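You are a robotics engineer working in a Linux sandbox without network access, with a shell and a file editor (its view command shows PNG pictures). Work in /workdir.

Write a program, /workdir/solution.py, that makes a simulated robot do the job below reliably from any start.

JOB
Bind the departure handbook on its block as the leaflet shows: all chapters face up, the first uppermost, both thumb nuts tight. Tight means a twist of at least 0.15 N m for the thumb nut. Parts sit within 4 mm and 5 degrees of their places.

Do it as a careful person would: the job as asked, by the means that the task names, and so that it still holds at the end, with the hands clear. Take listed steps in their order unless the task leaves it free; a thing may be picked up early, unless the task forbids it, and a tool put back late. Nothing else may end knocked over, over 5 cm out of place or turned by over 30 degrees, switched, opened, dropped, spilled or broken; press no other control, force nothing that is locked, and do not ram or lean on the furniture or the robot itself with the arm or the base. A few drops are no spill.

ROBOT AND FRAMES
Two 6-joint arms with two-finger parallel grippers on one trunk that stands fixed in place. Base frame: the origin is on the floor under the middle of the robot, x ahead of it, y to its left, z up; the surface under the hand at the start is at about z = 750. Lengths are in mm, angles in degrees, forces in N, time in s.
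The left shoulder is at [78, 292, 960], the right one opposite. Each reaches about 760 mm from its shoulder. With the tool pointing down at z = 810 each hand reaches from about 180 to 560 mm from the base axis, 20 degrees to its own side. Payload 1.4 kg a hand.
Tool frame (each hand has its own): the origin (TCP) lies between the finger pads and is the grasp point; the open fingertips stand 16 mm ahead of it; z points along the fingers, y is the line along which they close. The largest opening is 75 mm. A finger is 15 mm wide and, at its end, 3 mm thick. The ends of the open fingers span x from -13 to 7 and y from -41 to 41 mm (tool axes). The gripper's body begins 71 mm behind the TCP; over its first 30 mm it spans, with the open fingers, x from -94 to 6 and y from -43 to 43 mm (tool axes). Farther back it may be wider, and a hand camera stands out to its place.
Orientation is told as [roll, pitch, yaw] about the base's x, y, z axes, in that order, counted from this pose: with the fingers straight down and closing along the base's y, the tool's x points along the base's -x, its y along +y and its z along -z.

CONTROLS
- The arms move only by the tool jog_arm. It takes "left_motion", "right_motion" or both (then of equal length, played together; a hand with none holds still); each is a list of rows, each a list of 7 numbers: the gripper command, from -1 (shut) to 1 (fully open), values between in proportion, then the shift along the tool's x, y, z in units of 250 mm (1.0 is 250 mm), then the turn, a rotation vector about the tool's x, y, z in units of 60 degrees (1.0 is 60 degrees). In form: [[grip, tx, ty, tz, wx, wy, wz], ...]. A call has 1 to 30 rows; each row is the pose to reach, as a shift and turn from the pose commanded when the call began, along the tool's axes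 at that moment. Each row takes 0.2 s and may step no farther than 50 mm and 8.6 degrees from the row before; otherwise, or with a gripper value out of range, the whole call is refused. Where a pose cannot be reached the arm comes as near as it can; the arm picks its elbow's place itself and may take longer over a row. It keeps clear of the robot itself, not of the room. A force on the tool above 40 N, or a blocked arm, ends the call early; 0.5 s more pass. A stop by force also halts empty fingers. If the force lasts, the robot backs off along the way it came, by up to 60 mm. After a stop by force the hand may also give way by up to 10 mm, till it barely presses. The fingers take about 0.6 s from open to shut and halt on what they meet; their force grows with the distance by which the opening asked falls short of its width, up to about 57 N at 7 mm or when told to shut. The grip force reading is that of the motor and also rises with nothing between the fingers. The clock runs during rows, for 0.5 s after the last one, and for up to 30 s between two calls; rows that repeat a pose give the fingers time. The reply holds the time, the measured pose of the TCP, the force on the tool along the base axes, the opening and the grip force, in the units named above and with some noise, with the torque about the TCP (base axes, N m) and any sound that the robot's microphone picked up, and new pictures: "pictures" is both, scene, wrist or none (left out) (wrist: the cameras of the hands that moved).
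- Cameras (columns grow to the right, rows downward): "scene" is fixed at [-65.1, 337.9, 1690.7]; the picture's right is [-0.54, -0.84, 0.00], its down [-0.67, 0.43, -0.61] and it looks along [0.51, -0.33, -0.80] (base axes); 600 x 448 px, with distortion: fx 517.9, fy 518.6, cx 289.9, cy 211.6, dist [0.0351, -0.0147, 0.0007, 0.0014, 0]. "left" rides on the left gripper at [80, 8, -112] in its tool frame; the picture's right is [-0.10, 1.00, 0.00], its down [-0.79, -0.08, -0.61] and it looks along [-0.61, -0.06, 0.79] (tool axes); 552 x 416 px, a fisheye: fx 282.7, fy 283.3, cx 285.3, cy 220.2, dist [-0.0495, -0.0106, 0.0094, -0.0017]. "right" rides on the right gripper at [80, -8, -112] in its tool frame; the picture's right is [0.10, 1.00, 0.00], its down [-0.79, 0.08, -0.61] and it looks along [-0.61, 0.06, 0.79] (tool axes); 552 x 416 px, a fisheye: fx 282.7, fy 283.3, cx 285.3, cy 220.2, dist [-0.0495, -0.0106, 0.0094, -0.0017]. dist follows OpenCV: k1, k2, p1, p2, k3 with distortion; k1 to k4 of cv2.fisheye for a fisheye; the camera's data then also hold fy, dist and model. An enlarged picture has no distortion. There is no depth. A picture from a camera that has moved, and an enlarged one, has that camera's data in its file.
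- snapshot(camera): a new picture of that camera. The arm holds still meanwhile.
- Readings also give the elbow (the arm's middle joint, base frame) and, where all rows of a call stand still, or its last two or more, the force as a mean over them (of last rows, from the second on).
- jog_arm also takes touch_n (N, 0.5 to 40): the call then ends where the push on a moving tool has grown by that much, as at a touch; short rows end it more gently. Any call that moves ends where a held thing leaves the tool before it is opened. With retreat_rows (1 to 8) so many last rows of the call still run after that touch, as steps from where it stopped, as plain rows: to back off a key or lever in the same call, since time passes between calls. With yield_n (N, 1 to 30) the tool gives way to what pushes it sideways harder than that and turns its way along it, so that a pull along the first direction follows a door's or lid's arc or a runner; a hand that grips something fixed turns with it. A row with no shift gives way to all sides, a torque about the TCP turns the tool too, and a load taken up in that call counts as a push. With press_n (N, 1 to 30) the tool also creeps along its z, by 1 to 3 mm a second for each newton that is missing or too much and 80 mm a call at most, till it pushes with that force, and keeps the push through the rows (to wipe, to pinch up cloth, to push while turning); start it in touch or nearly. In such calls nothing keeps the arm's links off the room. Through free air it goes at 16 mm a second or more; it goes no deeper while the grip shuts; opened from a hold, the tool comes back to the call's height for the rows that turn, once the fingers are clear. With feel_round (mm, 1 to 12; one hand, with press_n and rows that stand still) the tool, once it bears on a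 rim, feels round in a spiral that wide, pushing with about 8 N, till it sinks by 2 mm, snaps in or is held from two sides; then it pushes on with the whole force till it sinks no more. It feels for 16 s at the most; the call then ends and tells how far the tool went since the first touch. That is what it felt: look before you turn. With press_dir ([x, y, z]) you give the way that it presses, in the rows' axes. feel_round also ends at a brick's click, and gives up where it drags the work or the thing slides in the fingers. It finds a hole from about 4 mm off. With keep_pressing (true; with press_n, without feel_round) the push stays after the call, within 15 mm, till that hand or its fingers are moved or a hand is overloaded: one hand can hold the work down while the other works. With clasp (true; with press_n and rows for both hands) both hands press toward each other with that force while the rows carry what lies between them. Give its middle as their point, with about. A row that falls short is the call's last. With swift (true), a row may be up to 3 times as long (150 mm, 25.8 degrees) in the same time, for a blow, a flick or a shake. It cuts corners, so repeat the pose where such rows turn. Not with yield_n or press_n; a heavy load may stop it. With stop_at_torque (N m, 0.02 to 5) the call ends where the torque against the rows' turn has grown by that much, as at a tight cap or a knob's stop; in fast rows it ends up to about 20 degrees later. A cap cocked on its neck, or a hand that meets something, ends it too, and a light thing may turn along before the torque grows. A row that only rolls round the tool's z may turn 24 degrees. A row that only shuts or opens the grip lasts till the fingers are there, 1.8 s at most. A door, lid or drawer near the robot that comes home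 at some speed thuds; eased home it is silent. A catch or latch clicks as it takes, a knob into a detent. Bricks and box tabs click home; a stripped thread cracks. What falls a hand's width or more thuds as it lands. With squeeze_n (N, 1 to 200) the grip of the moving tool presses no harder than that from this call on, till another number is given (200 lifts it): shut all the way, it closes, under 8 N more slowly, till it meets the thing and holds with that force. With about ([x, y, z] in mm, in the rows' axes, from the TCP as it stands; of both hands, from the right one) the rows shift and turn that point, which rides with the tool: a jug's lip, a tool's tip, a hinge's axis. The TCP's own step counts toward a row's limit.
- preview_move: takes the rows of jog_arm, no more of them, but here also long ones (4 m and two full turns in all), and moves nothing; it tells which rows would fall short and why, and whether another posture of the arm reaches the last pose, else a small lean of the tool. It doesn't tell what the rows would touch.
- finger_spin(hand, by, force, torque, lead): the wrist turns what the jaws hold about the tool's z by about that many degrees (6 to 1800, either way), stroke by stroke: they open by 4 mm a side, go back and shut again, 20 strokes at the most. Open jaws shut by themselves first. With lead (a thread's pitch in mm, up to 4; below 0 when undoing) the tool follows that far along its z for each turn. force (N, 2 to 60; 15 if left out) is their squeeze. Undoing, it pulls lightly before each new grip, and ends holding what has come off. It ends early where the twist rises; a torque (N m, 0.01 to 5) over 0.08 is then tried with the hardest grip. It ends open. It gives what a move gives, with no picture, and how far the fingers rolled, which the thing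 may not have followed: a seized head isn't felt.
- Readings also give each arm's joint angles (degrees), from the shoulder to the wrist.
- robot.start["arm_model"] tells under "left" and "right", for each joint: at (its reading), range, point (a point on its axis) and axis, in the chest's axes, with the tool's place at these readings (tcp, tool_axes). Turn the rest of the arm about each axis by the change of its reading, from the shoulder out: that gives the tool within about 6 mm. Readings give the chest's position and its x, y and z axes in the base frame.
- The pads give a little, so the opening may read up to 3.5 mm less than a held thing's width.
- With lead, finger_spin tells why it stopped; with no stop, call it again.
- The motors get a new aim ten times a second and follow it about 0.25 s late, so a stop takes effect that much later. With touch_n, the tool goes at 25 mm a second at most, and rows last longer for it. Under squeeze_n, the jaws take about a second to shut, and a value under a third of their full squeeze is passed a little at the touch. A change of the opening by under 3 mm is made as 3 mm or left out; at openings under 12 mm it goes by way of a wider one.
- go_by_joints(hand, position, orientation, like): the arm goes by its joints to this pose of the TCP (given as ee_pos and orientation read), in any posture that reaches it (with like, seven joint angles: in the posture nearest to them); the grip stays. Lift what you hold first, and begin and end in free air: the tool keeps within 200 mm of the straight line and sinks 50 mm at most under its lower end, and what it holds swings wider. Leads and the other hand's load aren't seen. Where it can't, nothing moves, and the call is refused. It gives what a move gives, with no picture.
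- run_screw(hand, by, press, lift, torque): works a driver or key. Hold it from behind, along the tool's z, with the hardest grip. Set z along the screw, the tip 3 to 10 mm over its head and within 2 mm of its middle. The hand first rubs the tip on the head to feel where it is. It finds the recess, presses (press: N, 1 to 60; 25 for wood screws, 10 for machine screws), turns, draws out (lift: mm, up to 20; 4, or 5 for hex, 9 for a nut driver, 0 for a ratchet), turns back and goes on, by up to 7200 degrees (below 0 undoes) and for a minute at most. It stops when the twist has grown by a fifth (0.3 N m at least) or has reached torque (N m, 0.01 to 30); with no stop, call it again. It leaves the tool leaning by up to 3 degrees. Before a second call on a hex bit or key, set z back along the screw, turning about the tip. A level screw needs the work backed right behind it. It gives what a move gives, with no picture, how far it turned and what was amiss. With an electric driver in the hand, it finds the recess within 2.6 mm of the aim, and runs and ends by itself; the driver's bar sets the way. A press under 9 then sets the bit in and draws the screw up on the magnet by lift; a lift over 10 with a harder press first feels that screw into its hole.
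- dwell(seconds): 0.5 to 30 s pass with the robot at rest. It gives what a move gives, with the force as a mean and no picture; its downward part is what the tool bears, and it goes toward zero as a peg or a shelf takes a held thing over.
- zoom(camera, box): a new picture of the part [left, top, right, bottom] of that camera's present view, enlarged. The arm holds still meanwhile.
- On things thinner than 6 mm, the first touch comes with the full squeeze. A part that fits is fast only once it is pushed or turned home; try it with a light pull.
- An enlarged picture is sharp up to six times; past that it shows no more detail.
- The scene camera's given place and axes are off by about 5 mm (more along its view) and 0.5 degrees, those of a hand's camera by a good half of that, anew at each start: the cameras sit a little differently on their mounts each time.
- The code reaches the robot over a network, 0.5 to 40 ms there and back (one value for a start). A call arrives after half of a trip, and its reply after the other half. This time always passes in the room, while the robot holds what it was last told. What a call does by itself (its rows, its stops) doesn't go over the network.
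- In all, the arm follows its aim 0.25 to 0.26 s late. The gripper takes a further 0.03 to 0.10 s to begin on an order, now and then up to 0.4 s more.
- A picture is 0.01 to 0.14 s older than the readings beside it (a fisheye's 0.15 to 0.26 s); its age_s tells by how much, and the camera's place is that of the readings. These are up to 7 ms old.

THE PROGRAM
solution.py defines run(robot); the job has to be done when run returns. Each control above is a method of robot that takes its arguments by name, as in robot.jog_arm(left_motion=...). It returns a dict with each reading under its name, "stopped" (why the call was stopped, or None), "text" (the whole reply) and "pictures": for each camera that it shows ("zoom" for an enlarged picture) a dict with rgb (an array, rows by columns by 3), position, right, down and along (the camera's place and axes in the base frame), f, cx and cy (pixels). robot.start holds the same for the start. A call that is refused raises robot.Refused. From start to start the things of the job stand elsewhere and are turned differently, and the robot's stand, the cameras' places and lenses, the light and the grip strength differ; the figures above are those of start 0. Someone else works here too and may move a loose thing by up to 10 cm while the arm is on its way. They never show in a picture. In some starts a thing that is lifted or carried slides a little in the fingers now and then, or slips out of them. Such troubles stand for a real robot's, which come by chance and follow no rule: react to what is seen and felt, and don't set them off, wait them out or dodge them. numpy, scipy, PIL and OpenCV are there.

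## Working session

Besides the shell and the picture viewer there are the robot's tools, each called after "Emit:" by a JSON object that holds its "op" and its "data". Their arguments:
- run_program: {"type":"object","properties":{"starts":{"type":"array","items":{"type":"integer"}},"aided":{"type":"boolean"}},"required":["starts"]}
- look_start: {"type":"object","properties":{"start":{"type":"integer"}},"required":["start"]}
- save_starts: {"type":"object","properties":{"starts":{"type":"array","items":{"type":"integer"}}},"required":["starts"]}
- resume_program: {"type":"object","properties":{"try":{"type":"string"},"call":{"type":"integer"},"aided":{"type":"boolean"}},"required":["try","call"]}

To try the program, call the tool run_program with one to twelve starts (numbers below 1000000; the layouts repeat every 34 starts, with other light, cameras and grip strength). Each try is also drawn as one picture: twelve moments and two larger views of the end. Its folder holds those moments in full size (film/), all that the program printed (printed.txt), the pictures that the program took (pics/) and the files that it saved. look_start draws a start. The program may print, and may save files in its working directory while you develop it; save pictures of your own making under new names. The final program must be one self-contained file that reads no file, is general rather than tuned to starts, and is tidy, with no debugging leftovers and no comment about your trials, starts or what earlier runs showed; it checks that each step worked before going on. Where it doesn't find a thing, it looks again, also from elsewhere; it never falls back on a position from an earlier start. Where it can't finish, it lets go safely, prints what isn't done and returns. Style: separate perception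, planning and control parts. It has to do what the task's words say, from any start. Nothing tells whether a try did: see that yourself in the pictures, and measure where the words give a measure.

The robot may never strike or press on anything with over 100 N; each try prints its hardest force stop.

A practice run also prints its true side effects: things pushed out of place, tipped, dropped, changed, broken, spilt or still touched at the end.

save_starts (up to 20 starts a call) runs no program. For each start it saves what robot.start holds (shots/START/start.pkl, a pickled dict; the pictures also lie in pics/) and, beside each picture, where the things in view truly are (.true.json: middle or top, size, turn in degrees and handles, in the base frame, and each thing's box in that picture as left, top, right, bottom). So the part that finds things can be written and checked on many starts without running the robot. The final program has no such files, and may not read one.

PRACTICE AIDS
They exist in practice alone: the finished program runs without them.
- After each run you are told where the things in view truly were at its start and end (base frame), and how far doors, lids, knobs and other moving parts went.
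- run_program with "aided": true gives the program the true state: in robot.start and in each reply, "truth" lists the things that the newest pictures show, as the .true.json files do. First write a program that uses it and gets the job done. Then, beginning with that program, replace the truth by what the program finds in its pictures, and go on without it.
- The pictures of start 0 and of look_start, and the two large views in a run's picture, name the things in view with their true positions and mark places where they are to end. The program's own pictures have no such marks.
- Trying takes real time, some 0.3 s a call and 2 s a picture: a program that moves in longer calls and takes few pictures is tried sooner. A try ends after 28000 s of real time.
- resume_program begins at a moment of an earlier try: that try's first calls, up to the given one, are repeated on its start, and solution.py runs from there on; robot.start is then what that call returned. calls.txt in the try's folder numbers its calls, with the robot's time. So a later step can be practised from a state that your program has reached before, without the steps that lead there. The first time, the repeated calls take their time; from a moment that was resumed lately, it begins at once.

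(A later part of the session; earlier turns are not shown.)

```bash
cd /workdir && cat src/38_clamp.py
```

```text
class Clamper:
    """Puts on the clamping strip and the thumb nuts, with one hand and by that hand's camera."""

    # Where to look for loose parts, from the book's middle, and where to aim, from a post.
    LOOKOUTS = [(-50, 200), (40, 230), (-150, 200), (-50, 340), (-130, 40), (40, 60), (-90, -140)]
    AIMS = np.array([[0, 0, 0], [0, 0, 0], [-1.2, 0, 0], [1.2, 0, 0], [0, 1.2, 0], [0, -1.2, 0],
                     [1.7, 1.7, 0], [-1.7, -1.7, 0], [1.7, -1.7, 0], [-1.7, 1.7, 0]])
    LIGHT_GRIP, HARD_GRIP = 22, 200    # N

    def __init__(self, eye):
        self.eye, self.arm = eye, eye.arm
        self.cover = self.board = self.overview = self.strip_grasp = None
        self.book_in_cover = place_of(FRONT).inv
        self.begun = set()    # posts that a nut has been brought to
        self.frictions = [0.09]    # N m that the wrist reads when it turns freely

    @property
    def book(self):
        return self.cover @ self.book_in_cover

    def travel(self, goal):
        pace = dict(step=16, swing=4) if self.arm.holding else dict(step=35, swing=7)
        self.arm.move(*plan_travel(self.arm, goal), **pace)

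    def see_cover(self, held=None):
        """Measures where the book is. A held part's box, in the tool's frame, hides some of it."""
        boxes = [(self.book @ STRIP_SEAT, -STRIP_HALF, STRIP_HALF)]
        if held:
            boxes.append((self.arm.pose @ held[0], *held[1:]))
        cover, support = find_front(self.eye.look().behind(boxes), self.cover)
        note(S=cover) #DBG
        dbg(TAG[0], "cover", ps(cover), support) #DBG
        if support < 0.55:
            raise Trouble("the front cover is not seen")
        self.cover = cover

    def arrive(self, goal, held=None):
        """Goes to a pose over the book and takes the tool's true tilt from the cover."""
        over_book = self.book.inv @ goal.p
        self.travel(goal)
        tag("arrive") #DBG
        self.see_cover(held)
        self.cover = self.arm.level(self.cover)
        if np.linalg.norm(self.book @ over_book - goal.p) > 7:
            self.travel(Pose(self.book @ over_book, goal.R))
        self.see_cover(held)

    def search(self, find, name):
        """Looks over the table from one place after another, till find(view) gives a pose."""
        self.arm.opening = NUT_OPENING
        for x, y in self.LOOKOUTS:
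            lookout = plan_view(self.eye, self.book @ (x, y, -55), 300 * Z, TOOL_DOWN)
            self.travel(self.arm.pose_at(lookout))
            tag("round") #DBG
            view = self.overview = self.eye.look()
            board, support = find_board(view.behind(book_boxes(self.book)), self.book @ (0, 230, 0))
            dbg("board", ps(board), support) #DBG
            if support > 0.55:
                self.board = board
            found = find(view)
            if found:
                return found
        raise Trouble(f"no {name} is found")

    def grip(self, tool, widths, name, squeeze=HARD_GRIP):
        arm = self.arm
        arm.move(leaning(arm, tool), step=8)
        arm.trim(tool, NUT_IN_HAND, (1.5, 1.5, 1.5, 0.9, 0.9, 2), 6)
        arm.set_opening(0, squeeze_n=squeeze)
        if arm.width > widths[1] - 2:
            dbg("STILL WIDE", arm.width, arm.reply[arm.hand + "_gripper_force"]) #DBG
            arm.set_opening(0)
        dbg("shut", arm.width, ps(tool.inv @ arm.pose)) #DBG
        if not widths[0] < arm.width < widths[1]:
            self.let_go()
            raise Trouble(f"the fingers missed the {name}")

    def let_go(self, opening=NUT_OPENING):
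        self.arm.set_opening(opening)
        self.arm.move(leaning(self.arm, self.arm.pose.shifted(35 * Z)), step=10)

    def lower_onto(self, seat, measure, box, holes, press):
        """Lowers a held part onto the posts, pressing with some newtons.

        measure() gives the pose of its lower face in the hand, and seat is that face's pose on the
        tips, in the book's frame. Its box and holes are given in that face's frame.
        """
        arm, tolerance = self.arm, (0.4, 0.4, 1.6, 1.2, 1.2, 0.5 if len(holes) > 1 else 4)
        for aim in self.AIMS @ seat.R.T:
            held = measure()
            rate = arm.jacobian(held.p)[:3, SHOULDER]
            slope, shoulder = rate / rate[2], np.eye(6)[SHOULDER]
            for attempt in range(8):
                tag("align") #DBG
                goal = (self.book @ seat).shifted(aim + 3.5 * slope) @ held.inv
                if np.linalg.norm(goal.p - arm.pose.p) > 7:
                    arm.move(leaning(arm, goal.shifted(2 * slope)), step=8)
                else:
                    arm.trim(goal, held.p, tolerance, 2)
                self.see_cover((held, *box))
                off = arm.pose @ held @ holes - self.book @ seat @ holes
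                miss = np.linalg.norm(off - off[:, 2:] * slope - aim, axis=1).max()
                dbg("  off", off.ravel(), "miss", miss) #DBG
                if 0.8 < off[:, 2].min() < 8 and miss < 0.7 + 0.05 * attempt:
                    break
            push = arm.lead_for(arm.q, -press * Z, held.p)[SHOULDER]
            dip = push - (off[:, 2].mean() + 9) / rate[2]
            arm.follow(np.linspace(arm.q, arm.q + dip * shoulder, 8)[1:], learn=False)
            tag("down") #DBG
            self.see_cover((held, *box))
            height = (arm.pose @ held.p - self.book @ seat.p)[2]
            dbg("DOWN", aim, arm.pose @ held.p - self.book @ seat.p, arm.force) #DBG
            if height < -3.5:
                return
            arm.nudge((4 - min(height, 0)) / rate[2] * shoulder)
            # A part that stops too high is farther from the camera than it seems.
            to_camera = unit(self.book.inv @ self.eye.last.pose.p - seat.p)
            seat = seat.shifted(0.6 * np.clip(height, 0, 3) * to_camera)
        raise Trouble("it does not go onto the post")

    def recover(self):
        if not self.arm.holding:
            self.arm.set_opening(NUT_OPENING)
        self.travel(self.arm.pose.shifted(max(1.0, TRAVEL_LEVEL - self.arm.pose.p[2]) * Z))

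    def finish(self):
        """Parks the hand; a part that it still holds is laid on the front cover first."""
        if self.arm.holding:
            self.travel(pointing_down(self.cover @ (0, 0, 21), 0))
            self.let_go()
        self.arm.opening = Arm.WIDEST
        self.arm.move(plan_rise(self.arm), plan_rest(self.arm), step=35, swing=7)

    # ---- the clamping strip ----

    def find_loose_strip(self, view):
        if self.board:
            strip, support = find_strip_on_rails(view, self.board)
            dbg("strip", ps(strip), support) #DBG
            if support > 0.6:
                return strip
        return None

    def take_strip(self):
        strip = self.search(self.find_loose_strip, "clamping strip")
        grasp = self.strip_grasp = plan_strip_grasp(self.arm, strip)
        self.travel((strip @ grasp).shifted(35 * Z))
        tag("strip") #DBG
        strip, support = find_strip(self.eye.look(), strip)
        note(S=strip) #DBG
        dbg("strip", ps(strip), support) #DBG
        if support < 0.6:
            raise Trouble("the clamping strip is not where it was seen")
        self.arm.move((strip @ grasp).shifted(18 * Z), step=10)
        self.grip(strip @ grasp, (14, 20), "clamping strip")

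    def see_held_strip(self):
        """The pose of the held strip's lower face in the tool's frame."""
        arm = self.arm
        strip, _ = find_strip(self.eye.last, arm.pose @ self.strip_grasp.inv)
        view = self.eye.close_up(strip @ (HOLES * X), 24)
        strip, support = fit_edges(view, strip_model, strip, (16, 10, 6, 3), (3, 2, 3, 0.5, 1.5, 2))
        note(S=strip) #DBG
        dbg("held", ps(arm.pose.inv @ strip @ self.strip_grasp), support) #DBG
        if support < 0.6:
            raise Trouble("the clamping strip is not seen in the hand")
        return arm.pose.inv @ strip @ Pose(-STRIP_HALF * Z)

    def put_on_strip(self):
        if not self.arm.holding:
            self.take_strip()
        box = np.array([-STRIP_HALF - 1, STRIP_HALF + 1])
        held, seat = (self.strip_grasp.inv, *box), Pose(TIPS.mean(0))
        self.arrive((self.book @ seat @ self.strip_grasp).shifted((0, 62, 16)), held)
        book, score = find_posts(self.eye.close_up(self.book @ TIPS, 24), self.book, by_span=False)
        note(book=book) #DBG
        dbg("posts", ps(self.cover.inv @ book), score, turn_of(self.arm.slant)) #DBG
        if score < 0.55:
            raise Trouble("the posts are not seen")
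        self.book_in_cover = self.cover.inv @ book
        self.arm.move((self.book @ seat @ self.strip_grasp).shifted(12 * Z), step=12)
        self.see_cover(held)
        self.lower_onto(seat, self.see_held_strip, box + STRIP_HALF * Z, HOLES * X, 0.5)
        self.let_go(34)

    def strip_lies_in_place(self):
        self.arrive(self.book @ STRIP_SEAT @ Pose(55 * Z, turn(0, -8, 0) @ TOOL_DOWN))
        strip, support = find_strip(self.eye.last, self.book @ STRIP_SEAT)
        note(S=strip) #DBG
        dbg("strip lies", ps((self.book @ STRIP_SEAT).inv @ strip), support) #DBG
        return support > 0.5 and strip.sits_at(self.book @ STRIP_SEAT)

    # ---- the thumb nuts ----

    def find_loose_nut(self, view):
        """A nut on the table or the board or, seen from right over the book, on its cover."""
        table = Pose([*(view.pose.p[:2] + (50, 0)), TABLE + 11])
        planes = [(book_boxes(self.book), table, (170, 200), 0.55)]
        if np.hypot(*(view.pose.p - self.cover.p)[:2]) < 150:
            planes.append((post_boxes(self.book), self.cover @ Pose(11 * Z), (105, 74), 0.75))
        for boxes, plane, extent, enough in planes:
            for spot in spot_nuts(view.behind(boxes), plane, extent):
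                nut, support = find_nut(self.eye.close_up(spot.p, 40).behind(boxes), spot, 4.0)
                note(S=nut) #DBG
                dbg("loose", nut.p, angle_between(nut.axis, Z), BORE[-1:], support) #DBG
                if support > enough:
                    return nut
        return None

    def obstacles(self):
        return book_boxes(self.book) + (board_boxes(self.board) if self.board else [])

    def see_nut_again(self, nut):
        """Measures a loose nut from right above it."""
        for spot in spot_nuts(self.eye.look(), Pose(nut.p), (20, 20))[:1]:
            view = self.eye.close_up(spot.p, 70).behind(book_boxes(self.book))
            seen, support = find_nut(view, Pose(spot.p, nut.R), 3.0)
            self.sup = support #DBG
            if support > 0.55:
                return seen
        raise Trouble("the thumb nut is not where it was seen")

    def take_nut(self, nut):
        """Picks up a nut. Returns its pose in the hand."""
        arm = self.arm
        for _ in range(3):
            R, expected = plan_nut_grip(self.eye, nut, self.obstacles()), nut.axis
            self.travel(around_nut(nut, R).shifted(NUT_HOVER * Z))
            tag("nut") #DBG
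            nut = self.see_nut_again(nut)
            note(S=nut) #DBG
            dbg("nut", nut.p, angle_between(nut.axis, Z), self.sup, "yaw", heading(arm.pose), "lean", tilt_of(arm.pose), "bore", BORE[-1:], max(HEAD)); HEAD.clear(); BORE.clear() #DBG
            if angle_between(nut.axis, expected) < 15:
                break
        tool = around_nut(nut, R)
        arm.move(leaning(arm, tool.shifted(18 * Z)), step=10)
        self.grip(tool, NUT_WIDTHS, "thumb nut")
        return arm.pose.inv @ nut

    def see_held_nut(self):
        """The pose of the held nut's lower face in the tool's frame."""
        arm = self.arm
        guess = Pose(arm.pose @ NUT_IN_HAND)
        nut, support = find_nut(self.eye.close_up(guess.p, 56), guess, 3.0)
        held = arm.pose.inv @ (nut if support > 0.4 else guess @ Pose(R=turn(0, 30, 0)))
        note(S=nut) #DBG
        dbg("held", held.p, angle_between(held.axis, -Z), BORE[-1:], support) #DBG
        if angle_between(held.axis, -Z) > 7 or np.linalg.norm(held.p - NUT_IN_HAND) > 5:
            self.set_nut_down(held)
            raise Trouble("the thumb nut does not sit square in the fingers")
        return Pose(held @ (-NUT_HEIGHT / 2 * Z), TOOL_DOWN)

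    def set_nut_down(self, held):
        """Lets the held nut settle on a free spot of the board."""
        free_side, around = patch((-70, 24), (70, 24), 10), patch((-30, -30), (30, 30), 3, 10)
        spots = self.board @ free_side if self.board else self.cover @ [1.5 * Z]
        taken = [self.overview.share(spot + around, "brass") for spot in spots]
        spot = spots[np.argmin(1000 * np.array(taken) + 0.02 * np.abs(spots[:, 0] - 400))]
        tool = plan_set_down(self.arm, spot, held, self.obstacles() + [far_side(self.book)])
        tag("setdown") #DBG
        self.travel(tool.shifted(20 * Z))
        self.arm.move(leaning(self.arm, tool), step=6)
        dbg("setdown", spot, "yaw", heading(tool), "lean", tilt_of(tool), "tilt", angle_between((tool @ held).axis, Z), self.arm.force, self.arm.pose.p - tool.p, [(t["centre"], t["tilt"]) for t in truth(self.arm.reply, "nut")]) #DBG
        self.let_go()

    def fetch_nut(self):
        """Takes a nut, and sets it down to take it anew till it sits square in the fingers."""
        for _ in range(8):
            nut = self.search(self.find_loose_nut, "loose thumb nut")
            self.overview = self.overview.behind([(nut, (-15, -15, -10), (15, 15, 10))])
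            held = self.take_nut(nut)
            if angle_between(held.axis, -Z) < 10 and tilt_of(self.arm.pose) < 2:
                return
            self.set_nut_down(held)
        raise Trouble("the thumb nut does not come to sit square in the fingers")

    def over_post(self, post, height):
        """The tool's pose at the start of a stroke, with the held nut's middle over a tip."""
        tip = self.book @ TIPS[post]
        yaw = wrist_range(self.arm, tip)[1] - 4
        return pointing_down(tip + height * Z, yaw) @ Pose(-NUT_IN_HAND)

    def nut_height(self, post):
        """How far the nut on a post stands above its seat, or None where there is none."""
        if post not in self.begun or self.arm.holding:
            return None
        self.arrive(self.over_post(post, 32))
        seat = self.book @ Pose(HOLES[post] + NUT_SEAT * Z)
        view = self.eye.close_up(seat.p, 60)
        nut, support = best_of(fit_edges(view, nut_model, seat @ Pose(z * Z), (24, 14, 8, 5),
                                         (0.7, 0.7, 4, 2, 2, 1)) for z in (0, 5, 10))
        note(S=nut) #DBG
        dbg("seated", ps(seat.inv @ nut), support) #DBG
        return (seat.inv @ nut).p[2] if support > 0.5 else None

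    def set_nut_on(self, post):
        box, hover = ((-13, -13, -1), (13, 13, NUT_HEIGHT + 1)), self.over_post(post, 23)
        self.arrive(hover, (Pose(NUT_IN_HAND + NUT_HEIGHT / 2 * Z, TOOL_DOWN), *box))
        seat = Pose(TIPS[post], turn(0, 0, heading(hover) - self.book.yaw))
        self.lower_onto(seat, self.see_held_nut, box, np.zeros((1, 3)), 4.0)

    def put_on_nut(self, post):
        """Starts a nut on its post, and runs it down till it just rubs on the strip."""
        arm, height = self.arm, self.nut_height(post)
        if height is None:
            if not arm.holding:
                self.fetch_nut()
            self.begun.add(post)
            self.set_nut_on(post)
            arm.play([arm.aim], squeeze_n=self.LIGHT_GRIP)
            height = THREAD
        while height > 1.4:
            if not arm.holding:
                self.grip_on(post, self.LIGHT_GRIP)
            height -= PITCH * self.stroke(post, 2 if height > THREAD - PITCH / 2 else 10)
        if not any(self.twist(post, rubs) for _ in range(8)):
            raise Trouble("the thumb nut does not come down on the strip")

    def nut_is_run_down(self, post):
        height = self.nut_height(post)
        return height is not None and height < 3

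    def grip_on(self, post, squeeze):
        self.grip(self.over_post(post, -2.5), NUT_WIDTHS, "thumb nut", squeeze)

    def stroke(self, post, lean):
        """Turns the gripped nut as far as the wrist goes and swings back. Returns the turns made."""
        arm = self.arm
        try:
            stroke = plan_stroke(arm, self.book @ TIPS[post] + 8 * Z, lean, 3)
            arm.swing(stroke[1:], learn=False)
            dbg("stroke", round((stroke[0] - stroke[-1])[ROLL]), post, arm.width, arm.pose.p - self.book @ TIPS[post], tilt_of(arm.pose), arm.moment, round(time.time() - T0), [(t["centre"], t["yaw"], t["tilt"]) for t in truth(arm.reply, "nut") if t["centre"][2] > 800]) #DBG
        finally:
            arm.set_opening(NUT_OPENING)
        arm.swing(plan_back_stroke(arm, stroke))
        self.frictions.append(-arm.moment[2])
        tag("stroke") #DBG
        self.see_cover()
        return (stroke[0] - stroke[-1])[ROLL] / 360

    def twist(self, post, goal):
        """Twists a nut bit by bit in one hard grip. Returns whether goal(twists) came true."""
        arm, twists = self.arm, []
        self.arrive(self.over_post(post, 32))
        self.grip_on(post, self.HARD_GRIP)
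        dbg("hard", post, arm.reply["left_gripper_force"], np.mean(self.frictions)) #DBG
        try:
            for q in plan_stroke(arm, arm.pose @ (NUT_IN_HAND * X), 8, 1)[1:16]:
                arm.move(q, learn=False)
                twists.append(arm.moment[2] - np.mean(self.frictions))
                dbg("tighten", twists[-1], ([t["yaw"] for t in truth(arm.reply, "nut") if np.linalg.norm(t["centre"] - arm.pose.p) < 35] + ["-"])[0], arm.q[5], arm.width, (arm.aim - arm.aim_for(arm.q)).round(1), (arm.pose.p - self.book @ TIPS[post]).round(1)) #DBG
                if goal(twists):
                    return True
        except Slipped:    # the fingers may work their way off a nut that does not follow them
            return max(twists, default=0) > HOME
        finally:
            self.let_go()
        return False

    def tighten_nuts(self):
        """Twists the nuts by turns, so that the strip comes down evenly.

        One nut eases the other, so each has to stop dead twice running.
        """
        stops, post = [0, 0], 0
        for _ in range(30):
            post = post if stops[post] < stops[1 - post] else 1 - post
            stops[post] = stops[post] + 1 if self.twist(post, stopped_dead) else 0
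            if min(stops) == 2:
                return
        raise Trouble("a thumb nut does not get tight")
```

```bash
cd /workdir && cat src/14_fasteners.py; cat dev/lib.py; cat dev/dbg.py
```

```text
def front_model(eye):
    """The front cover's outline and the band printed across it."""
    edges, face = Edges(), FRONT.thickness / 2
    edges.outline(*sheet_boxes(FRONT)[0], eye, "navy", 4.0)
    for x, side, colour in ((-57.6, 1, "yellow"), (-45.6, -1, "yellow"), (-34.9, -1, "red")):
        edges.line((x, -72, face), (x, 50, face), side * X, colour)
    edges.line((-57, 51.5, face), (-46, 51.5, face), -Y, "yellow", 2.0)
    edges.line((-45, 51.5, face), (-35, 51.5, face), -Y, "red", 2.0)
    return edges


def find_front(view, guess):
    """The front cover, which lies level near a guessed pose."""
    spread = (8, 8, 6, 1.2, 1.2, 2)
    found = fit_edges(view, front_model, guess, (16, 9, 5, 3), spread)
    if found[1] > 0.75:
        return found
    guess, _ = search_plane(view, face_pattern(FRONT), guess, (120, 120), range(-30, 31, 4))[0]
    return best_of([found, fit_edges(view, front_model, guess, (24, 16, 9, 5, 3), spread)])


# The board's frame lies in the middle of its top, the strip's in its middle; x runs along them.
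BOARD_HALF, BOARD_LEVEL = np.array([100.0, 55.0]), 758.0
STRIP_HALF = np.array([95.0, 9.0, 2.0])
STRIP_ON_RAILS = np.array([0.0, -25.0, 14.0])
STRIP_SEAT = Pose([0, 62, STACK + STRIP_HALF[2]])
GLARE = 0.13    # bright steel seems to reach that far beyond its edges
NUT_RADIUS, NUT_HEIGHT, NUT_WALL = 12.35, 14.0, 13.2
NUT_SEAT = STACK + 2 * STRIP_HALF[2] + NUT_HEIGHT / 2
THREAD, PITCH = 5.0, 0.8    # a nut's way down its post, in all and for each turn
SNUG, TIGHT, HOME = 0.08, 0.15, 0.38    # twists on a nut, N m


def board_model(eye):
    edges = Edges()
    edges.outline((*-BOARD_HALF, TABLE - BOARD_LEVEL), (*BOARD_HALF, 0), eye, "wood")
    return edges


def find_board(view, near, extent=(220, 220)):
    around = patch(-BOARD_HALF - 15, BOARD_HALF + 15, 3)
    inside = (np.abs(around[:, :2]) < BOARD_HALF).all(1)
    pattern = [(around[inside], "wood", 1.0), (around[~inside], "wood", -0.8)]
    frame = Pose([*near[:2], BOARD_LEVEL])
    guess, _ = search_plane(view, pattern, frame, extent, range(-85, 91, 5), 4)[0]
    return fit_edges(view, board_model, guess, (16, 10, 6, 3), (10, 10, 6, 0.7, 0.7, 4))


def strip_model(eye):
    edges, corner = Edges(), STRIP_HALF + GLARE * Y
    for side in (-1, 1):
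        edges.line(corner * (-1, side, 1), corner * (1, side, 1), -side * Y, "grey", 4.0)
    for hole in HOLES * X:
        near_rim = np.degrees(np.arctan2(*(eye - hole)[1::-1])) + np.arange(-80, 81, 10)
        edges.arc(hole + corner * Z, HOLE_RADIUS - GLARE, near_rim, 1, "grey")
    return edges


def find_strip(view, guess, extent=(24, 24), yaws=range(-6, 7, 2)):
    """The strip near a guessed pose, by its grey face with the two holes."""
    around = patch(-STRIP_HALF[:2] - 6, STRIP_HALF[:2] + 6, 1.0)
    inside = (np.abs(around) <= STRIP_HALF).all(1)
    hole = np.hypot(np.abs(around[:, 0]) - HOLES[1, 0], around[:, 1]) < HOLE_RADIUS
    pattern = [(around[inside & ~hole], "grey", 1.0), (around[~inside], "grey", -0.8),
               (around[hole], "grey", -0.3)]
    face = Pose(STRIP_HALF * Z)
    moved = search_plane(view, pattern, guess @ face, extent, yaws, 1.5)[0][0] @ face.inv
    return best_of(fit_edges(view, strip_model, start, (16, 10, 6, 3), (4, 4, 3, 0.5, 1.5, 2))
                   for start in (moved, guess))


def find_strip_on_rails(view, board):
    """The strip on the rails along either side of the board."""
    places = [board @ Pose(STRIP_ON_RAILS * (1, side, 1)) for side in (1, -1)]
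    return best_of(find_strip(view, place, (24, 24), range(-15, 16, 3)) for place in places)


def nut_model(eye):
    """A nut's silhouette and the near rim of its top. It mirrors the room, so any colour counts."""
    edges, top = Edges(), np.sign(eye[2]) * NUT_WALL / 2 * Z
    near = np.degrees(np.arctan2(eye[1], eye[0]))
    flank = np.degrees(np.arccos(min(1, NUT_RADIUS / np.hypot(eye[0], eye[1] + 1e-6))))
    angles = np.arange(-176.25, 180, 7.5)
    edges.arc(top, NUT_RADIUS, near + angles, -1, "any")
    edges.arc(-top, NUT_RADIUS, near + angles[np.abs(angles) < flank - 10], -1, "any")
    if np.hypot(eye[0], eye[1]) > 0.7 * abs(eye[2]):
        for side in (-1, 1):
            outward = turn(0, 0, near + side * flank) @ X
            edges.line(NUT_RADIUS * outward - top, NUT_RADIUS * outward + top, -outward, "any", 2.0)
    return edges


def spot_nuts(view, frame, extent):
    """Round brass spots in a frame's plane."""
    around = patch((-22, -22), (22, 22), 2)
    radius = np.linalg.norm(around, axis=1)
    pattern = [(around[radius < NUT_RADIUS], "brass", 1.0),
               (around[(radius > NUT_RADIUS + 3) & (radius < 22)], "brass", -1.0)]
    spots = search_plane(view, pattern, frame, extent, [0], 2, 4)
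    dbg("spots", [(spot.p.round(), round(score, 2)) for spot, score in spots]) #DBG
    return [spot for spot, score in spots if score > 0.35]


BORE = [] #DBG
def shows_bore(view, face):
    """Whether a face of a nut is the flat one with the dark bore, and not the dome."""
    ring = np.array([turn(0, 0, a) @ X for a in range(0, 360, 20)])
    middles = patch((-2, -2), (2, 2), 0.4)[:, None]
    bore, *around = (tone(view.colours(face @ (middles + radius * ring)))[2]
                     for radius in (1.8, 3.7, 5.5, 7, 8.5))
    BORE.append(np.median(around[0] - bore - np.ptp(around, axis=0), axis=1).max()) #DBG
    return np.median(around[0] - bore - np.ptp(around, axis=0), axis=1).max() > 0.3


def find_nut(view, guess, spread):
    """A nut seen close up, with z toward its dome. A pose unlike the guess has to fit better."""
    ray, spread = unit(guess.p - view.pose.p), (spread,) * 3 + (15, 15, 1)
    tilts = [turn(0, 0, a) @ turn(35, 0, 0) for a in range(0, 360, 60)]
    tilts += [turn(0, 0, a) @ turn(90, 0, 0) for a in range(0, 180, 30)]
    nut, support = guess, 0.0
    shifts = (0 * Z, -5 * Z, 10 * ray, -10 * ray)
    for shift, R in itertools.product(shifts, [guess.R, np.eye(3)] + tilts):
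        fit = fit_edges(view, nut_model, Pose(guess.p + shift, R), (36, 24, 14, 8, 5), spread)
        if fit[1] > support + 0.05:
            nut, support = fit
        if support > 0.9:
            break
    over = Pose(R=turn(180, 0, 0))
    nut = nut @ over if nut.axis @ ray > 0 else nut
    if nut.axis @ ray > -0.25:
        return nut @ over if nut.axis @ guess.axis < 0 else nut, support
    return nut @ over if shows_bore(view, nut @ Pose(NUT_HEIGHT / 2 * Z)) else nut, support


def rubs(twists):
    """Whether a nut has come down on the strip, by the twists felt at short steps of the wrist."""
    return len(twists) > 4 and np.median(twists[-5:]) > SNUG


def stopped_dead(twists):
    """Whether a nut is home and tight.

    While it only rubs on the strip, the twist grows slowly, and the other nut can ease it again.
    Once it is home, the twist leaps, and falls as the fingers ride over one of its corners.
    """
    peaks = [peak for k, peak in enumerate(twists[1:-1], 1)
             if peak > min(twists[:k][-2:]) + 0.15 and peak > min(twists[k + 1:]) + 0.12]
    return max(peaks, default=0) > HOME and np.median(twists) > TIGHT


import glob,json,pickle,time,sys
for _f in sorted(glob.glob('/workdir/src/*.py')): exec(compile(open(_f).read(),_f,'exec'))
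np.set_printoptions(precision=2,suppress=True,linewidth=220)
def dbg(*a,level=1): print(*a)
def ps(P): return f"{P.p.round(1)} {turn_of(P.R).round(1)}"
def loadpic(f):
    d=json.load(open(f[:-4]+'.json'));d['rgb']=cv2.imread(f)[:,:,::-1].copy()
    if 'dist' in d:d['dist']=np.array(d['dist'])
    return d
def overlay(view,items,sc=1.5,crop=None):
    im=cv2.resize(np.clip(view.rgb[:,:,::-1],0,255).astype(np.uint8),None,fx=sc,fy=sc,interpolation=cv2.INTER_CUBIC)
    for model,pose in items:
        pts,found,nr,st=match_edges(view,model(pose.inv@view.pose.p),pose,3)
        if not len(pts):continue
        px=view.project(pose@pts)
        for a,b,s in zip(px,found,st):
            ok=s>0.15 and np.linalg.norm(a-b)<1.5
            cv2.circle(im,tuple((((a+.5)*sc-.5)*16).astype(int).tolist()),14,(0,255,0) if ok else (255,0,255),-1,cv2.LINE_AA,4)
    if crop is not None:
        c=((view.project(crop[0])[0]+.5)*sc).astype(np.float32);im=cv2.getRectSubPix(im,crop[1],(float(c[0]),float(c[1])))
    return im
def sheet(ims,cols,f='out/a.png'):
    H=max(i.shape[0] for i in ims);W=max(i.shape[1] for i in ims);o=[]
    for i in ims:
        c=np.zeros((H,W,3),np.uint8);c[:i.shape[0],:i.shape[1]]=i;o.append(c)
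    while len(o)%cols:o.append(np.zeros_like(o[0]))
    cv2.imwrite(f,np.vstack([np.hstack(o[r:r+cols]) for r in range(0,len(o),cols)]))
def hs(rgb):
    r,g,b=np.moveaxis(np.log(rgb+6.0),-1,0);u,v=(r-g)/2**.5,(r+g-2*b)/6**.5
    return np.degrees(np.arctan2(v,u))%360,np.hypot(u,v),(r+g+b)/3
def keep(v): pass
def note(**k): pass
def views(run):
    out=[]
    for d in pickle.load(open(glob.glob(f'/workdir/runs/{run}/views.pkl')[0],'rb')):
        v=View.__new__(View);v.rgb=d['rgb'].astype(np.float32);v.pose=Pose(d['p'],d['R']);v.focal=d['focal'];v.centre=d['centre'];v.model=d['model'];v.dist=d['dist'];v.tag=d['tag'];v.solids=[]
        for f in d['solids']:
            s=Solid.__new__(Solid);s.faces=f;v.solids.append(s)
        v.n={a:Pose(*b) if isinstance(b,tuple) and len(b)==2 and np.shape(b[1])==(3,3) else b for a,b in d['notes'].items()};out.append(v)
    return out
import pickle, time
np.set_printoptions(precision=2, suppress=True, linewidth=220)
_LOG = open('log.txt', 'w')
def dbg(*a, level=1):
    print(' '.join(' '.join(str(round(float(x), 2)) if isinstance(x, (float, np.floating)) else str(x) for x in a).split()).replace('[ ', '['), file=_LOG, flush=True)
def odd_lines(r):
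    for l in r['text'].split('\n'):
        if not l.startswith(('time_s', 'left_', 'right_', 'chest', 'left joints allow', 'right joints allow')): dbg('  REPLY', r.get('time_s'), l)
def ps(P): return f"{P.p.round(1)} {turn_of(P.R).round(1)}"
def truth(r, name): return [t for t in r.get('truth', []) if name in t['name']]
KEPT = []
TAG = ['']
def keep(v): KEPT.append(dict(tag=TAG[0], rgb=np.clip(v.rgb + .5, 0, 255).astype(np.uint8), p=v.pose.p, R=v.pose.R, focal=v.focal, centre=v.centre, model=v.model, dist=v.dist, solids=[s.faces for s in v.solids], notes={}))
def note(**k): KEPT[-1]['notes'].update({a: (b.p, b.R) if isinstance(b, Pose) else b for a, b in k.items()})
PLAYS = []
def dump(): pickle.dump(KEPT, open('views.pkl', 'wb')); pickle.dump(PLAYS, open('plays.pkl', 'wb'))
def tag(t): TAG[0] = t
QUICK = 1e9
T0 = time.time()
def HOOK(robot, stacker, clamper, steps): return steps
_run = run
def run(robot):
    try: PRE(robot); _run(robot)
    finally: dump()
def PRE(robot): pass
```

```bash
cd /workdir && cat src/30_control.py src/40_job.py
```

```text
# ======================================================================================
# Control
# ======================================================================================

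class Trouble(Exception):
    """A step did not work."""


class Slipped(Trouble):
    """What was held has left the fingers."""


class Arm:
    """One arm, driven joint by joint, with its aims set ahead for friction and sag."""

    STIFFNESS = np.array([80, 80, 80, 10, 10, 10.0])        # N m / rad
    FRICTION = np.array([0.35, 1.45, 1.0, 1.3, 0.85, 0.7])   # lag of a sliding joint
    SHORTEST = np.array([0.25, 0.4, 0.4, 0.4, 0.3, 0.3])     # jump of a joint that breaks free
    SCATTER = np.array([0.08, 0.12, 0.14, 0.16, 0.12, 0.2])  # of the place where it stops
    ROUGH = np.array([0.2, 0.3, 0.35, 0.5, 0.45, 0.6])
    FINE = np.array([0.1, 0.17, 0.2, 0.25, 0.2, 0.35])
    LONGEST_ROW = np.array([48.0, 8.3])
    WIDEST = 75.0
    NO_LOAD = (0.0, np.zeros(3))

    def __init__(self, robot, hand):
        self.robot, self.hand = robot, hand
        self.chain = Chain(robot.start, hand)
        self.opening = self.WIDEST
        self.load = self.NO_LOAD
        self.slant = np.eye(3)
        self.extra = np.zeros(6)
        self.lag = np.c_[np.zeros(6), self.FRICTION]
        self.lag_spread = np.tile(np.diag([0.3, 0.2]) ** 2, (6, 1, 1))
        self._read(robot.start)
        self.anchor()

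    def _read(self, reply):
        self.reply = reply
        self.reading = tool_pose(reply, self.hand)
        self.width = reply[self.hand + "_grip_width"]
        self.force = np.array(reply[self.hand + "_wrist_force"])
        self.moment = np.array(reply[self.hand + "_moment"])
        coarse = np.array(reply[self.hand + "_joint angles"])[Chain.JOINTS]
        self.q = self.chain.solve(self.reading, coarse)[0]

    @property
    def pose(self):
        return Pose(self.reading.p, self.slant @ self.reading.R)

    @property
    def holding(self):
        return self.opening == 0 and self.width > 1.5

    def pose_at(self, q):
        reading = self.chain.pose(q)
        return Pose(reading.p, self.slant @ reading.R)

    def solids(self):
        return [Solid(self.pose @ corners) for corners in hand_parts(self.width)]

    def level(self, seen):
        """Corrects the tool's tilt by a thing known to lie level. Returns that thing's pose."""
        tilt = turn_onto(seen.axis, Z)
        self.slant = tilt @ self.slant
        return Pose(self.reading.p, tilt) @ seen.shifted(-self.reading.p)

    def anchor(self):
        """Makes the commanded pose known, by commanding the present one absolutely."""
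        self.aim = np.clip(self.q + self._rest_lead(self.q), self.chain.low + 1.5,
                           self.chain.high - 1.5)
        self.aim_pose = self.chain.pose(self.aim)
        angles = Rotation.from_matrix(self.aim_pose.R @ TOOL_DOWN).as_euler("xyz", degrees=True)
        try:
            self._read(self.robot.go_by_joints(
                hand=self.hand, position=self.aim_pose.p.tolist(), orientation=angles.tolist(),
                like=np.insert(self.aim, 2, 0.0).tolist()))
        except self.robot.Refused as e: #DBG
            print("anchor refused", e) #DBG
            self.aim, self.aim_pose = self.q, self.reading #DBG
        except self.robot.Refused:
            self.aim, self.aim_pose = self.q, self.reading

    def wait(self, seconds=0.5):
        self._read(self.robot.dwell(seconds=seconds))

    def lead_for(self, q, force, at=(0, 0, 0)):
        """How far the aims must lead the joints for a point of the tool to exert a force."""
        tool, points, axes = self.chain.links(q)
        torque = np.cross(axes, tool @ at - points) @ np.asarray(force, float) / 1000
        return np.degrees(torque / self.STIFFNESS)

    def _rest_lead(self, q):
        weight, centre = self.load
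        return self.lag[:, 0] + self.lead_for(q, weight * Z, centre)

    def aim_for(self, q, way=0.0):
        """The aim that brings the joints to q when they move the given way (-1 to 1 each)."""
        return q + self._rest_lead(q) + way * self.lag[:, 1]

    def _learn(self, way, travel=0.0):
        """Updates sag and friction (a Kalman filter) for the joints that have just slid."""
        self.lag_spread += np.diag([0.05, 0.02]) ** 2 * (1 + min(travel, 60) / 2)
        surprise = self.aim - self.aim_for(self.q, way)
        for j in np.flatnonzero(way):
            h = np.array([1.0, way[j]])
            gain = self.lag_spread[j] @ h / (h @ self.lag_spread[j] @ h + 0.12 ** 2)
            self.lag[j] += gain * np.clip(surprise[j], -0.8, 0.8)
            self.lag_spread[j] -= np.outer(gain, h @ self.lag_spread[j])
        self.lag[:, 0] = np.clip(self.lag[:, 0], -2, 2)
        self.lag[:, 1] = np.clip(self.lag[:, 1], 0.4 * self.FRICTION, 1.7 * self.FRICTION)

    def _rows(self, aims, swift):
        """The aims within the joints' ranges, with more put in where a row would be too long."""
        rows = [self.aim]
        for aim in np.clip(aims, self.chain.low + 0.2, self.chain.high - 0.2):
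            way = np.linalg.norm(self.chain.pose(rows[-1]).way_to(self.chain.pose(aim)), axis=1)
            parts = int((way / self.LONGEST_ROW / (3 if swift else 1)).max()) + 1
            rows.extend(np.linspace(rows[-1], aim, parts + 1)[1:])
        return rows[1:]

    def play(self, aims, **options):
        """Runs through joint aims, one a row."""
        aims = self._rows(aims, options.get("swift"))
        for first in range(0, len(aims), 30):
            part = aims[first:first + 30]
            poses = [self.chain.pose(aim) for aim in part]
            grip = 2 * self.opening / self.WIDEST - 1
            steps = [self.aim_pose.inv @ pose for pose in poses]
            rows = [np.r_[grip, s.p / 250, turn_of(s.R) / 60].tolist() for s in steps]
            try:
                self._read(self.robot.jog_arm(**{self.hand + "_motion": rows}, **options))
                fell_short = "out of reach" in self.reply["text"]
                why = self.reply["stopped"] or (fell_short and "out of reach")
            except self.robot.Refused as refusal:
                why = str(refusal)
            self.aim, self.aim_pose = part[-1], poses[-1]
            odd_lines(self.reply) #DBG
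            PLAYS.append((self.hand, np.array(part), self.q, len(KEPT))) #DBG
            if why:
                self.wait()
                self.load = self.load if self.holding else self.NO_LOAD
                self.anchor()
                kind = Slipped if "left the tool" in why else Trouble
                raise kind(f"the {self.hand} arm was stopped: {why}")

    def follow(self, path, learn=True, **options):
        """Moves along joint angles, one set a row, and comes to rest."""
        steps = np.diff([self.q] + list(path), axis=0)
        ways = np.clip(steps / 0.04, -1, 1)
        aims = [self.aim_for(q, 0.9 * way) for q, way in zip(path, ways)]
        travel, self.extra = np.abs(path[-1] - self.q).max(), np.zeros(6)
        self.play(aims + aims[-1:] * 2, **options)
        if learn:
            sliding = (np.abs(steps[-3:].sum(0)) > 0.5) & (np.abs(ways[-1]) == 1)
            self._learn(ways[-1] * sliding, travel)

    def swing(self, path, **options):
        """Follows long rows, with shorter ones to begin and to end."""
        path = [self.q, *path]
        first, last = (2 * path[0] + path[1]) / 3, (path[-2] + 3 * path[-1]) / 4
        self.follow([first, *path[1:-1], last, path[-1]], swift=True, **options)

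    def solve(self, pose, near=None):
        reading = Pose(pose.p, self.slant.T @ pose.R)
        return self.chain.solve(reading, self.q if near is None else near)

    def joints_for(self, pose, near=None):
        q, miss = self.solve(pose, near)
        if miss > 2:
            raise Trouble(f"the {self.hand} arm does not reach {pose.p.round()}")
        return q

    def path_through(self, goals, step, swing):
        """Rows through goals: a pose is reached in a straight line, joint angles by the joints."""
        path = [self.q]
        for goal in goals:
            start = path[-1]
            here = self.pose_at(start)
            if isinstance(goal, Pose):
                shift, rotation = here.way_to(goal)
                rows = max(np.linalg.norm(shift) / step, np.linalg.norm(rotation) / swing)
                for share in np.linspace(0, 1, int(rows) + 2)[1:]:
                    path.append(self.joints_for(here.toward(goal, share), path[-1]))
            else:
                poses = [self.chain.pose(q) for q in np.linspace(start, goal, 9)]
                ways = np.array([a.way_to(b) for a, b in zip(poses, poses[1:])])
                rows = 8 * (np.linalg.norm(ways, axis=2) / [step, swing]).max()
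                path.extend(np.linspace(start, goal, int(rows) + 2)[1:])
        return path[1:]

    def move(self, *goals, step=25.0, swing=5.0, **options):
        """Moves through goals, by at most step and swing a row, easing in and out."""
        path = [self.q] + self.path_through(goals, step, swing)
        path.insert(1, path[0] + 0.3 * (path[1] - path[0]))
        path.insert(-1, path[-1] + 0.3 * (path[-2] - path[-1]))
        self.follow(path[1:], **options)

    def nudge(self, change):
        """Slides some joints by a little, and leaves the others stuck where they are.

        A joint cannot slide by less than one jump, so for a shorter way it takes a run-up.
        One that stays stuck gets more push the next time.
        """
        before, way = self.q, np.sign(change)
        short = (way != 0) & (np.abs(change) < self.SHORTEST)
        self.extra *= self.extra * way >= 0
        end = self.aim_for(before + np.clip(change, -3, 3) + np.abs(way) * self.extra, way)
        start = self.aim_for(before - short * way * (self.SHORTEST + 0.15), -way * short)
        run_up = [(self.aim + start) / 2] + [start] * 2 if short.any() else []
        self.play(run_up + [end + s * (start - end) for s in (0.5, 0.2, 0, 0, 0)])
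        slid = (way * (self.q - before) > 0.15) | short
        self._learn(way * slid)
        self.extra = np.where(slid, 0, self.extra + 0.15 * way)

    def settle(self, goal, tolerance=ROUGH, tries=4):
        """Nudges each joint that is off its goal."""
        goal = self.joints_for(goal) if isinstance(goal, Pose) else goal
        for _ in range(tries):
            change = (goal - self.q) * (np.abs(goal - self.q) > tolerance)
            if not change.any():
                break
            self.nudge(change)

    def jacobian(self, point):
        """How a point of the tool shifts, and the tool turns, for one degree of each joint."""
        _, points, axes = self.chain.links(self.q)
        return np.hstack([np.radians(np.cross(axes, self.pose @ point - points)), axes]).T

    def trim(self, goal, point, tolerance, tries=8):
        """Brings a point of the tool to its place at a goal, with as few joints as will do.

        The tolerance is given along and about the base's axes.
        """
        subsets = np.array(list(itertools.product((0, 1), repeat=6)))[1:]
        for _ in range(tries):
            error = np.r_[goal @ point - self.pose @ point, self.pose.way_to(goal)[1]] / tolerance
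            if np.abs(error).max() < 1:
                break
            J = self.jacobian(point) / np.reshape(tolerance, (6, 1))
            changes = np.array([np.linalg.pinv(J * subset) @ error * subset for subset in subsets])
            scatter = (subsets * (self.SCATTER + 0.1 * np.abs(changes)) ** 2) @ (J ** 2).sum(0)
            aims = np.where(subsets, self.aim_for(self.q, np.sign(changes)) + changes, self.q)
            barred = np.array([self.chain.room(aim) < 0.5 for aim in aims])
            cost = ((changes @ J.T - error) ** 2).sum(1) + 0.25 * scatter + 1e3 * barred
            q0 = self.q #DBG
            self.nudge(changes[cost.argmin()])
            dbg("   trim", (error * tolerance).round(1), changes[cost.argmin()], self.q - q0, level=2) #DBG

    def relax(self):
        """Takes the strain off the joints, so that none of them creeps."""
        self.play([self.aim_for(self.q)] * 2)

    def set_opening(self, opening, **options):
        self.opening, self.load = opening, self.NO_LOAD
        self.play([self.aim_for(self.q)] * 4, **options)


# ======================================================================================
# The job
# ======================================================================================

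TRIES = 5
Step = collections.namedtuple("Step", "name worker act check", defaults=[None])


def plan_job(stacker, clamper):
    def hand_over():
        stacker.finish()
        clamper.cover = stacker.book @ place_of(FRONT)

    steps = [Step("find the sorter and the book", stacker, stacker.survey, stacker.sees_posts)]
    steps += [Step(f"put on the {sheet.name}", stacker, partial(stacker.put_on, sheet),
                   partial(stacker.lies_in_place, sheet)) for sheet in SHEETS]
    steps += [Step("take the right hand away", stacker, hand_over),
              Step("put on the clamping strip", clamper, clamper.put_on_strip,
                   clamper.strip_lies_in_place)]
    steps += [Step(f"screw on the {name} thumb nut", clamper, partial(clamper.put_on_nut, post),
                   partial(clamper.nut_is_run_down, post))
              for post, name in enumerate(("near", "far"))]
    return steps + [Step("tighten the thumb nuts", clamper, clamper.tighten_nuts)]


def carry_out(step):
    """Tries a step till its check passes. Returns whether it did."""
    dbg("=====", step.name, step.worker.arm.reply["time_s"], round(time.time() - T0)) #DBG
    for attempt in range(TRIES):
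        try:
            if attempt:
                step.worker.recover()
                if step.check and step.check():
                    return True
            step.act()
            if not step.check or step.check():
                return True
            raise Trouble("the result does not look right")
        except (Trouble, step.worker.arm.robot.Refused) as trouble:
            print(f"Could not {step.name} at try {attempt + 1}: {trouble}")
            dbg("TROUBLE", trouble) #DBG
    return False


def run(robot):
    left, right = (Camera(robot, Arm(robot, hand)) for hand in ("left", "right"))
    stacker, clamper = Stacker(left, right), Clamper(left)
    steps = plan_job(stacker, clamper)
    steps = HOOK(robot, stacker, clamper, steps) #DBG
    undone = [step.name for step in itertools.dropwhile(carry_out, steps)]
    for worker in (stacker, clamper):
        try:
            worker.finish()
        except Trouble as trouble:
            print(f"Could not park the {worker.arm.hand} hand: {trouble}")
    print("Not done: " + "; ".join(undone) if undone else "The handbook is bound.")
```

```bash
cd /workdir && cat runs/049_start172/printed.txt; grep -n "strip\|held\|posts\|DOWN\|  off\|shut" runs/049_start172/log.txt | sed -n '/ strip \|:strip/,$p' | cut -c1-200 | head -150
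```

```text
Could not put on the insurance chapter at try 1: the right arm was stopped: stopped in row 6 (right hand): the held thing left the tool; the commanded pose is now the measured one
Could not put on the clamping strip at try 1: it does not go onto the post
Could not put on the clamping strip at try 2: the clamping strip is not seen in the hand
Could not put on the clamping strip at try 3: it does not go onto the post
Could not put on the clamping strip at try 4: the posts are not seen
Could not put on the clamping strip at try 5: the posts are not seen
Not done: put on the clamping strip; screw on the near thumb nut; screw on the far thumb nut; tighten the thumb nuts
172:===== put on the clamping strip 16.6 612
174:strip [442.3 409.4 770.3] [0.5 0.2 -13.2] 0.99
175:strip [445.7 408. 770.8] [0.5 0.3 -13.1] 0.99
176:shut 16.8 [0.8 1.8 -1.5] [-0.2 0.1 -0.1]
179:posts [-3.7 -3.9 -29.5] [-0. -0. 0.1] 0.76 [-1.08 0.45 -0.01]
181:held [-0. -0. 0.2] [-0. -0.1 0. ] 0.87
192:DOWN [0. 0. 0.] [-0. 0.58 -0.04] [-6. 0.7 3.9]
193:held [0.3 0.2 -0. ] [-0. -1.2 0.1] 1.0
198:DOWN [0. 0. 0.] [-0.24 0.49 0.09] [-7.6 0.8 5.1]
199:held [0.6 -0.2 -0.3] [-0. -1.6 0.2] 1.0
205:DOWN [-1.2 0. 0. ] [-1.12 1.02 0.06] [-7. 1.1 5.3]
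206:held [0.5 0.2 0.4] [0.1 -1.2 0.2] 0.72
223:DOWN [1.2 0. 0. ] [1.15 -0.82 -0.54] [-5.8 0.5 5.1]
224:held [0.3 -0. -0.2] [-0. -1.3 0.1] 1.0
233:DOWN [0. 1.2 0. ] [0.54 1.46 -0.05] [-8. 0.8 4.2]
234:held [0.3 0.1 -0. ] [0. -1.5 0.1] 1.0
260:DOWN [0. -1.2 0. ] [-0.37 -1.47 -0.22] [-8.2 1.7 5.7]
261:held [0.3 0.1 -0.3] [-0.1 -1.9 0.1] 1.0
283:DOWN [1.7 1.7 0. ] [1.87 2.55 0.17] [-7. 1.6 5.4]
284:held [0.8 0.3 -0.6] [-0. -1.9 0.1] 0.98
294:DOWN [-1.7 -1.7 0. ] [-1.31 -1.55 0.11] [-8.7 0.2 6.1]
295:held [0.7 0.2 0.2] [-0.1 -2.6 0.1] 1.0
325:DOWN [1.7 -1.7 0. ] [1.42 -1.82 -0.48] [-4.5 0.6 6.6]
326:held [0.5 0.2 -0. ] [-0.1 -2.4 0.2] 1.0
351:DOWN [-1.7 1.7 0. ] [-1.68 2.2 -0.83] [-6.4 1.3 5. ]
355:strip lies [18.1 2.3 0.4] [0. 0.1 0.1] 0.28
358:posts [2.4 -5.2 -29.5] [0. -0. 3.1] 0.98 [-0.88 0.36 -0.01]
360:held [0.9 0.2 0.2] [-0.1 -3.5 0.1] 0.97
375:DOWN [0. 0. 0.] [-0.03 -0.22 0.03] [-8.8 0.8 5.1]
376:held [1. 0.2 -0. ] [-0.1 -5.2 0.2] 1.0
381:DOWN [0. 0. 0.] [-0.08 -0.39 0.3 ] [-7.9 1.2 7.3]
382:held [1.1 0.2 0.1] [-0.2 -5.3 0.1] 0.98
399:DOWN [-1.2 0. 0. ] [-0.64 -0.83 0.3 ] [-7.3 0.3 5.7]
400:held [1.3 0.4 0.1] [-0.2 -5.6 0.2] 1.0
418:DOWN [1.2 0. 0. ] [1.56 -0.35 -0.01] [-9. 0.3 5.1]
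419:held [1.1 0.3 -0.2] [-0.1 -5.9 0.2] 1.0
453:DOWN [0. 1.2 0. ] [0.18 1.33 0.72] [-5.3 2. 4.9]
454:held [1.1 0.4 -0. ] [-0.1 -5.9 0.1] 0.98
464:DOWN [0. -1.2 0. ] [0.17 -1.37 -0.14] [-8.9 1.1 5.2]
465:held [1.2 -0. 0.3] [-0.1 -6.6 0.2] 0.98
494:DOWN [1.7 1.7 0. ] [0.83 2.28 -0.47] [-8.9 1.1 4. ]
495:held [1. 0.1 0.9] [-0. -5.8 0.3] 0.7
501:DOWN [-1.7 -1.7 0. ] [-2. -1.62 -1.39] [-7.4 0.7 4.4]
502:held [1.1 0.3 1.4] [-0. -6.6 0.3] 0.7
511:DOWN [1.7 -1.7 0. ] [1.06 -1.79 -1.68] [-6.1 0. 3.8]
512:held [3.2 0.2 1.3] [0. -5.5 0.4] 0.41
513:TROUBLE the clamping strip is not seen in the hand
516:strip lies [0. 0.5 -0. ] [-0. 0. -0.5] 0.26
519:posts [3.2 -7.9 -29.5] [0. -0. 1.3] 1.15 [1.39 -0.23 0. ]
521:held [1.2 -0.3 3.4] [0.1 -2.4 0.8] 0.66
533:DOWN [0. 0. 0.] [-1.12 0.69 -2.87] [-6.8 1.1 3.7]
534:held [0.7 0. 0.9] [-0. -3.6 0.3] 0.67
544:DOWN [0. 0. 0.] [-0.46 -0.17 -0.63] [-5.9 1. 4. ]
545:held [1. -0.2 -0.1] [-0.1 -4.9 0.2] 0.98
559:DOWN [-1.2 0. 0. ] [-0.55 0.23 0.4 ] [-3.8 0.5 4.4]
560:held [1.1 -0.4 -0.1] [-0. -4.9 0.2] 1.0
574:DOWN [1.2 0. 0. ] [1.51 0.71 -0.18] [-8.5 0.5 4.3]
575:held [1.1 0.4 0.7] [-0.1 -3.8 0.3] 0.73
593:DOWN [0. 1.2 0. ] [0.32 0.99 -0.29] [-8.8 1.2 5.1]
594:held [1.2 -0. -0. ] [-0.2 -5.4 0.2] 0.98
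604:DOWN [0. -1.2 0. ] [0.13 -1.26 0.16] [-7.9 0.8 3.4]
605:held [1. -0. 0.1] [-0.1 -5.5 0.2] 0.97
623:DOWN [1.7 1.7 0. ] [2.03 1.91 0.03] [-9.2 0.1 4. ]
624:held [1.3 0.5 -0. ] [-0.2 -5.3 0.2] 0.98
634:DOWN [-1.7 -1.7 0. ] [-1.47 -1.56 -0.23] [-5.8 1.2 4.6]
635:held [1. 0.1 0.1] [-0.2 -6.1 0.2] 1.0
645:DOWN [1.7 -1.7 0. ] [1.83 -1.34 -0.09] [-4.9 -0.2 5.6]
646:held [1. -0. -0.2] [-0.2 -5.9 0.1] 0.97
660:DOWN [-1.7 1.7 0. ] [-1.23 2.38 0.22] [-5.2 -0.1 5.1]
664:strip lies [15.2 2.7 0.3] [0. 0.1 -0.1] 0.27
667:posts [5.8 -5.2 -29.5] [0. -0. 3.3] 0.0 [-0.84 0.45 -0.01]
668:TROUBLE the posts are not seen
671:strip lies [15.4 2.9 0.2] [0. 0.1 -0.4] 0.31
674:posts [2.3 -4.3 -29.5] [0. -0. 1.7] 0.0 [-0.85 0.28 -0.01]
675:TROUBLE the posts are not seen
```

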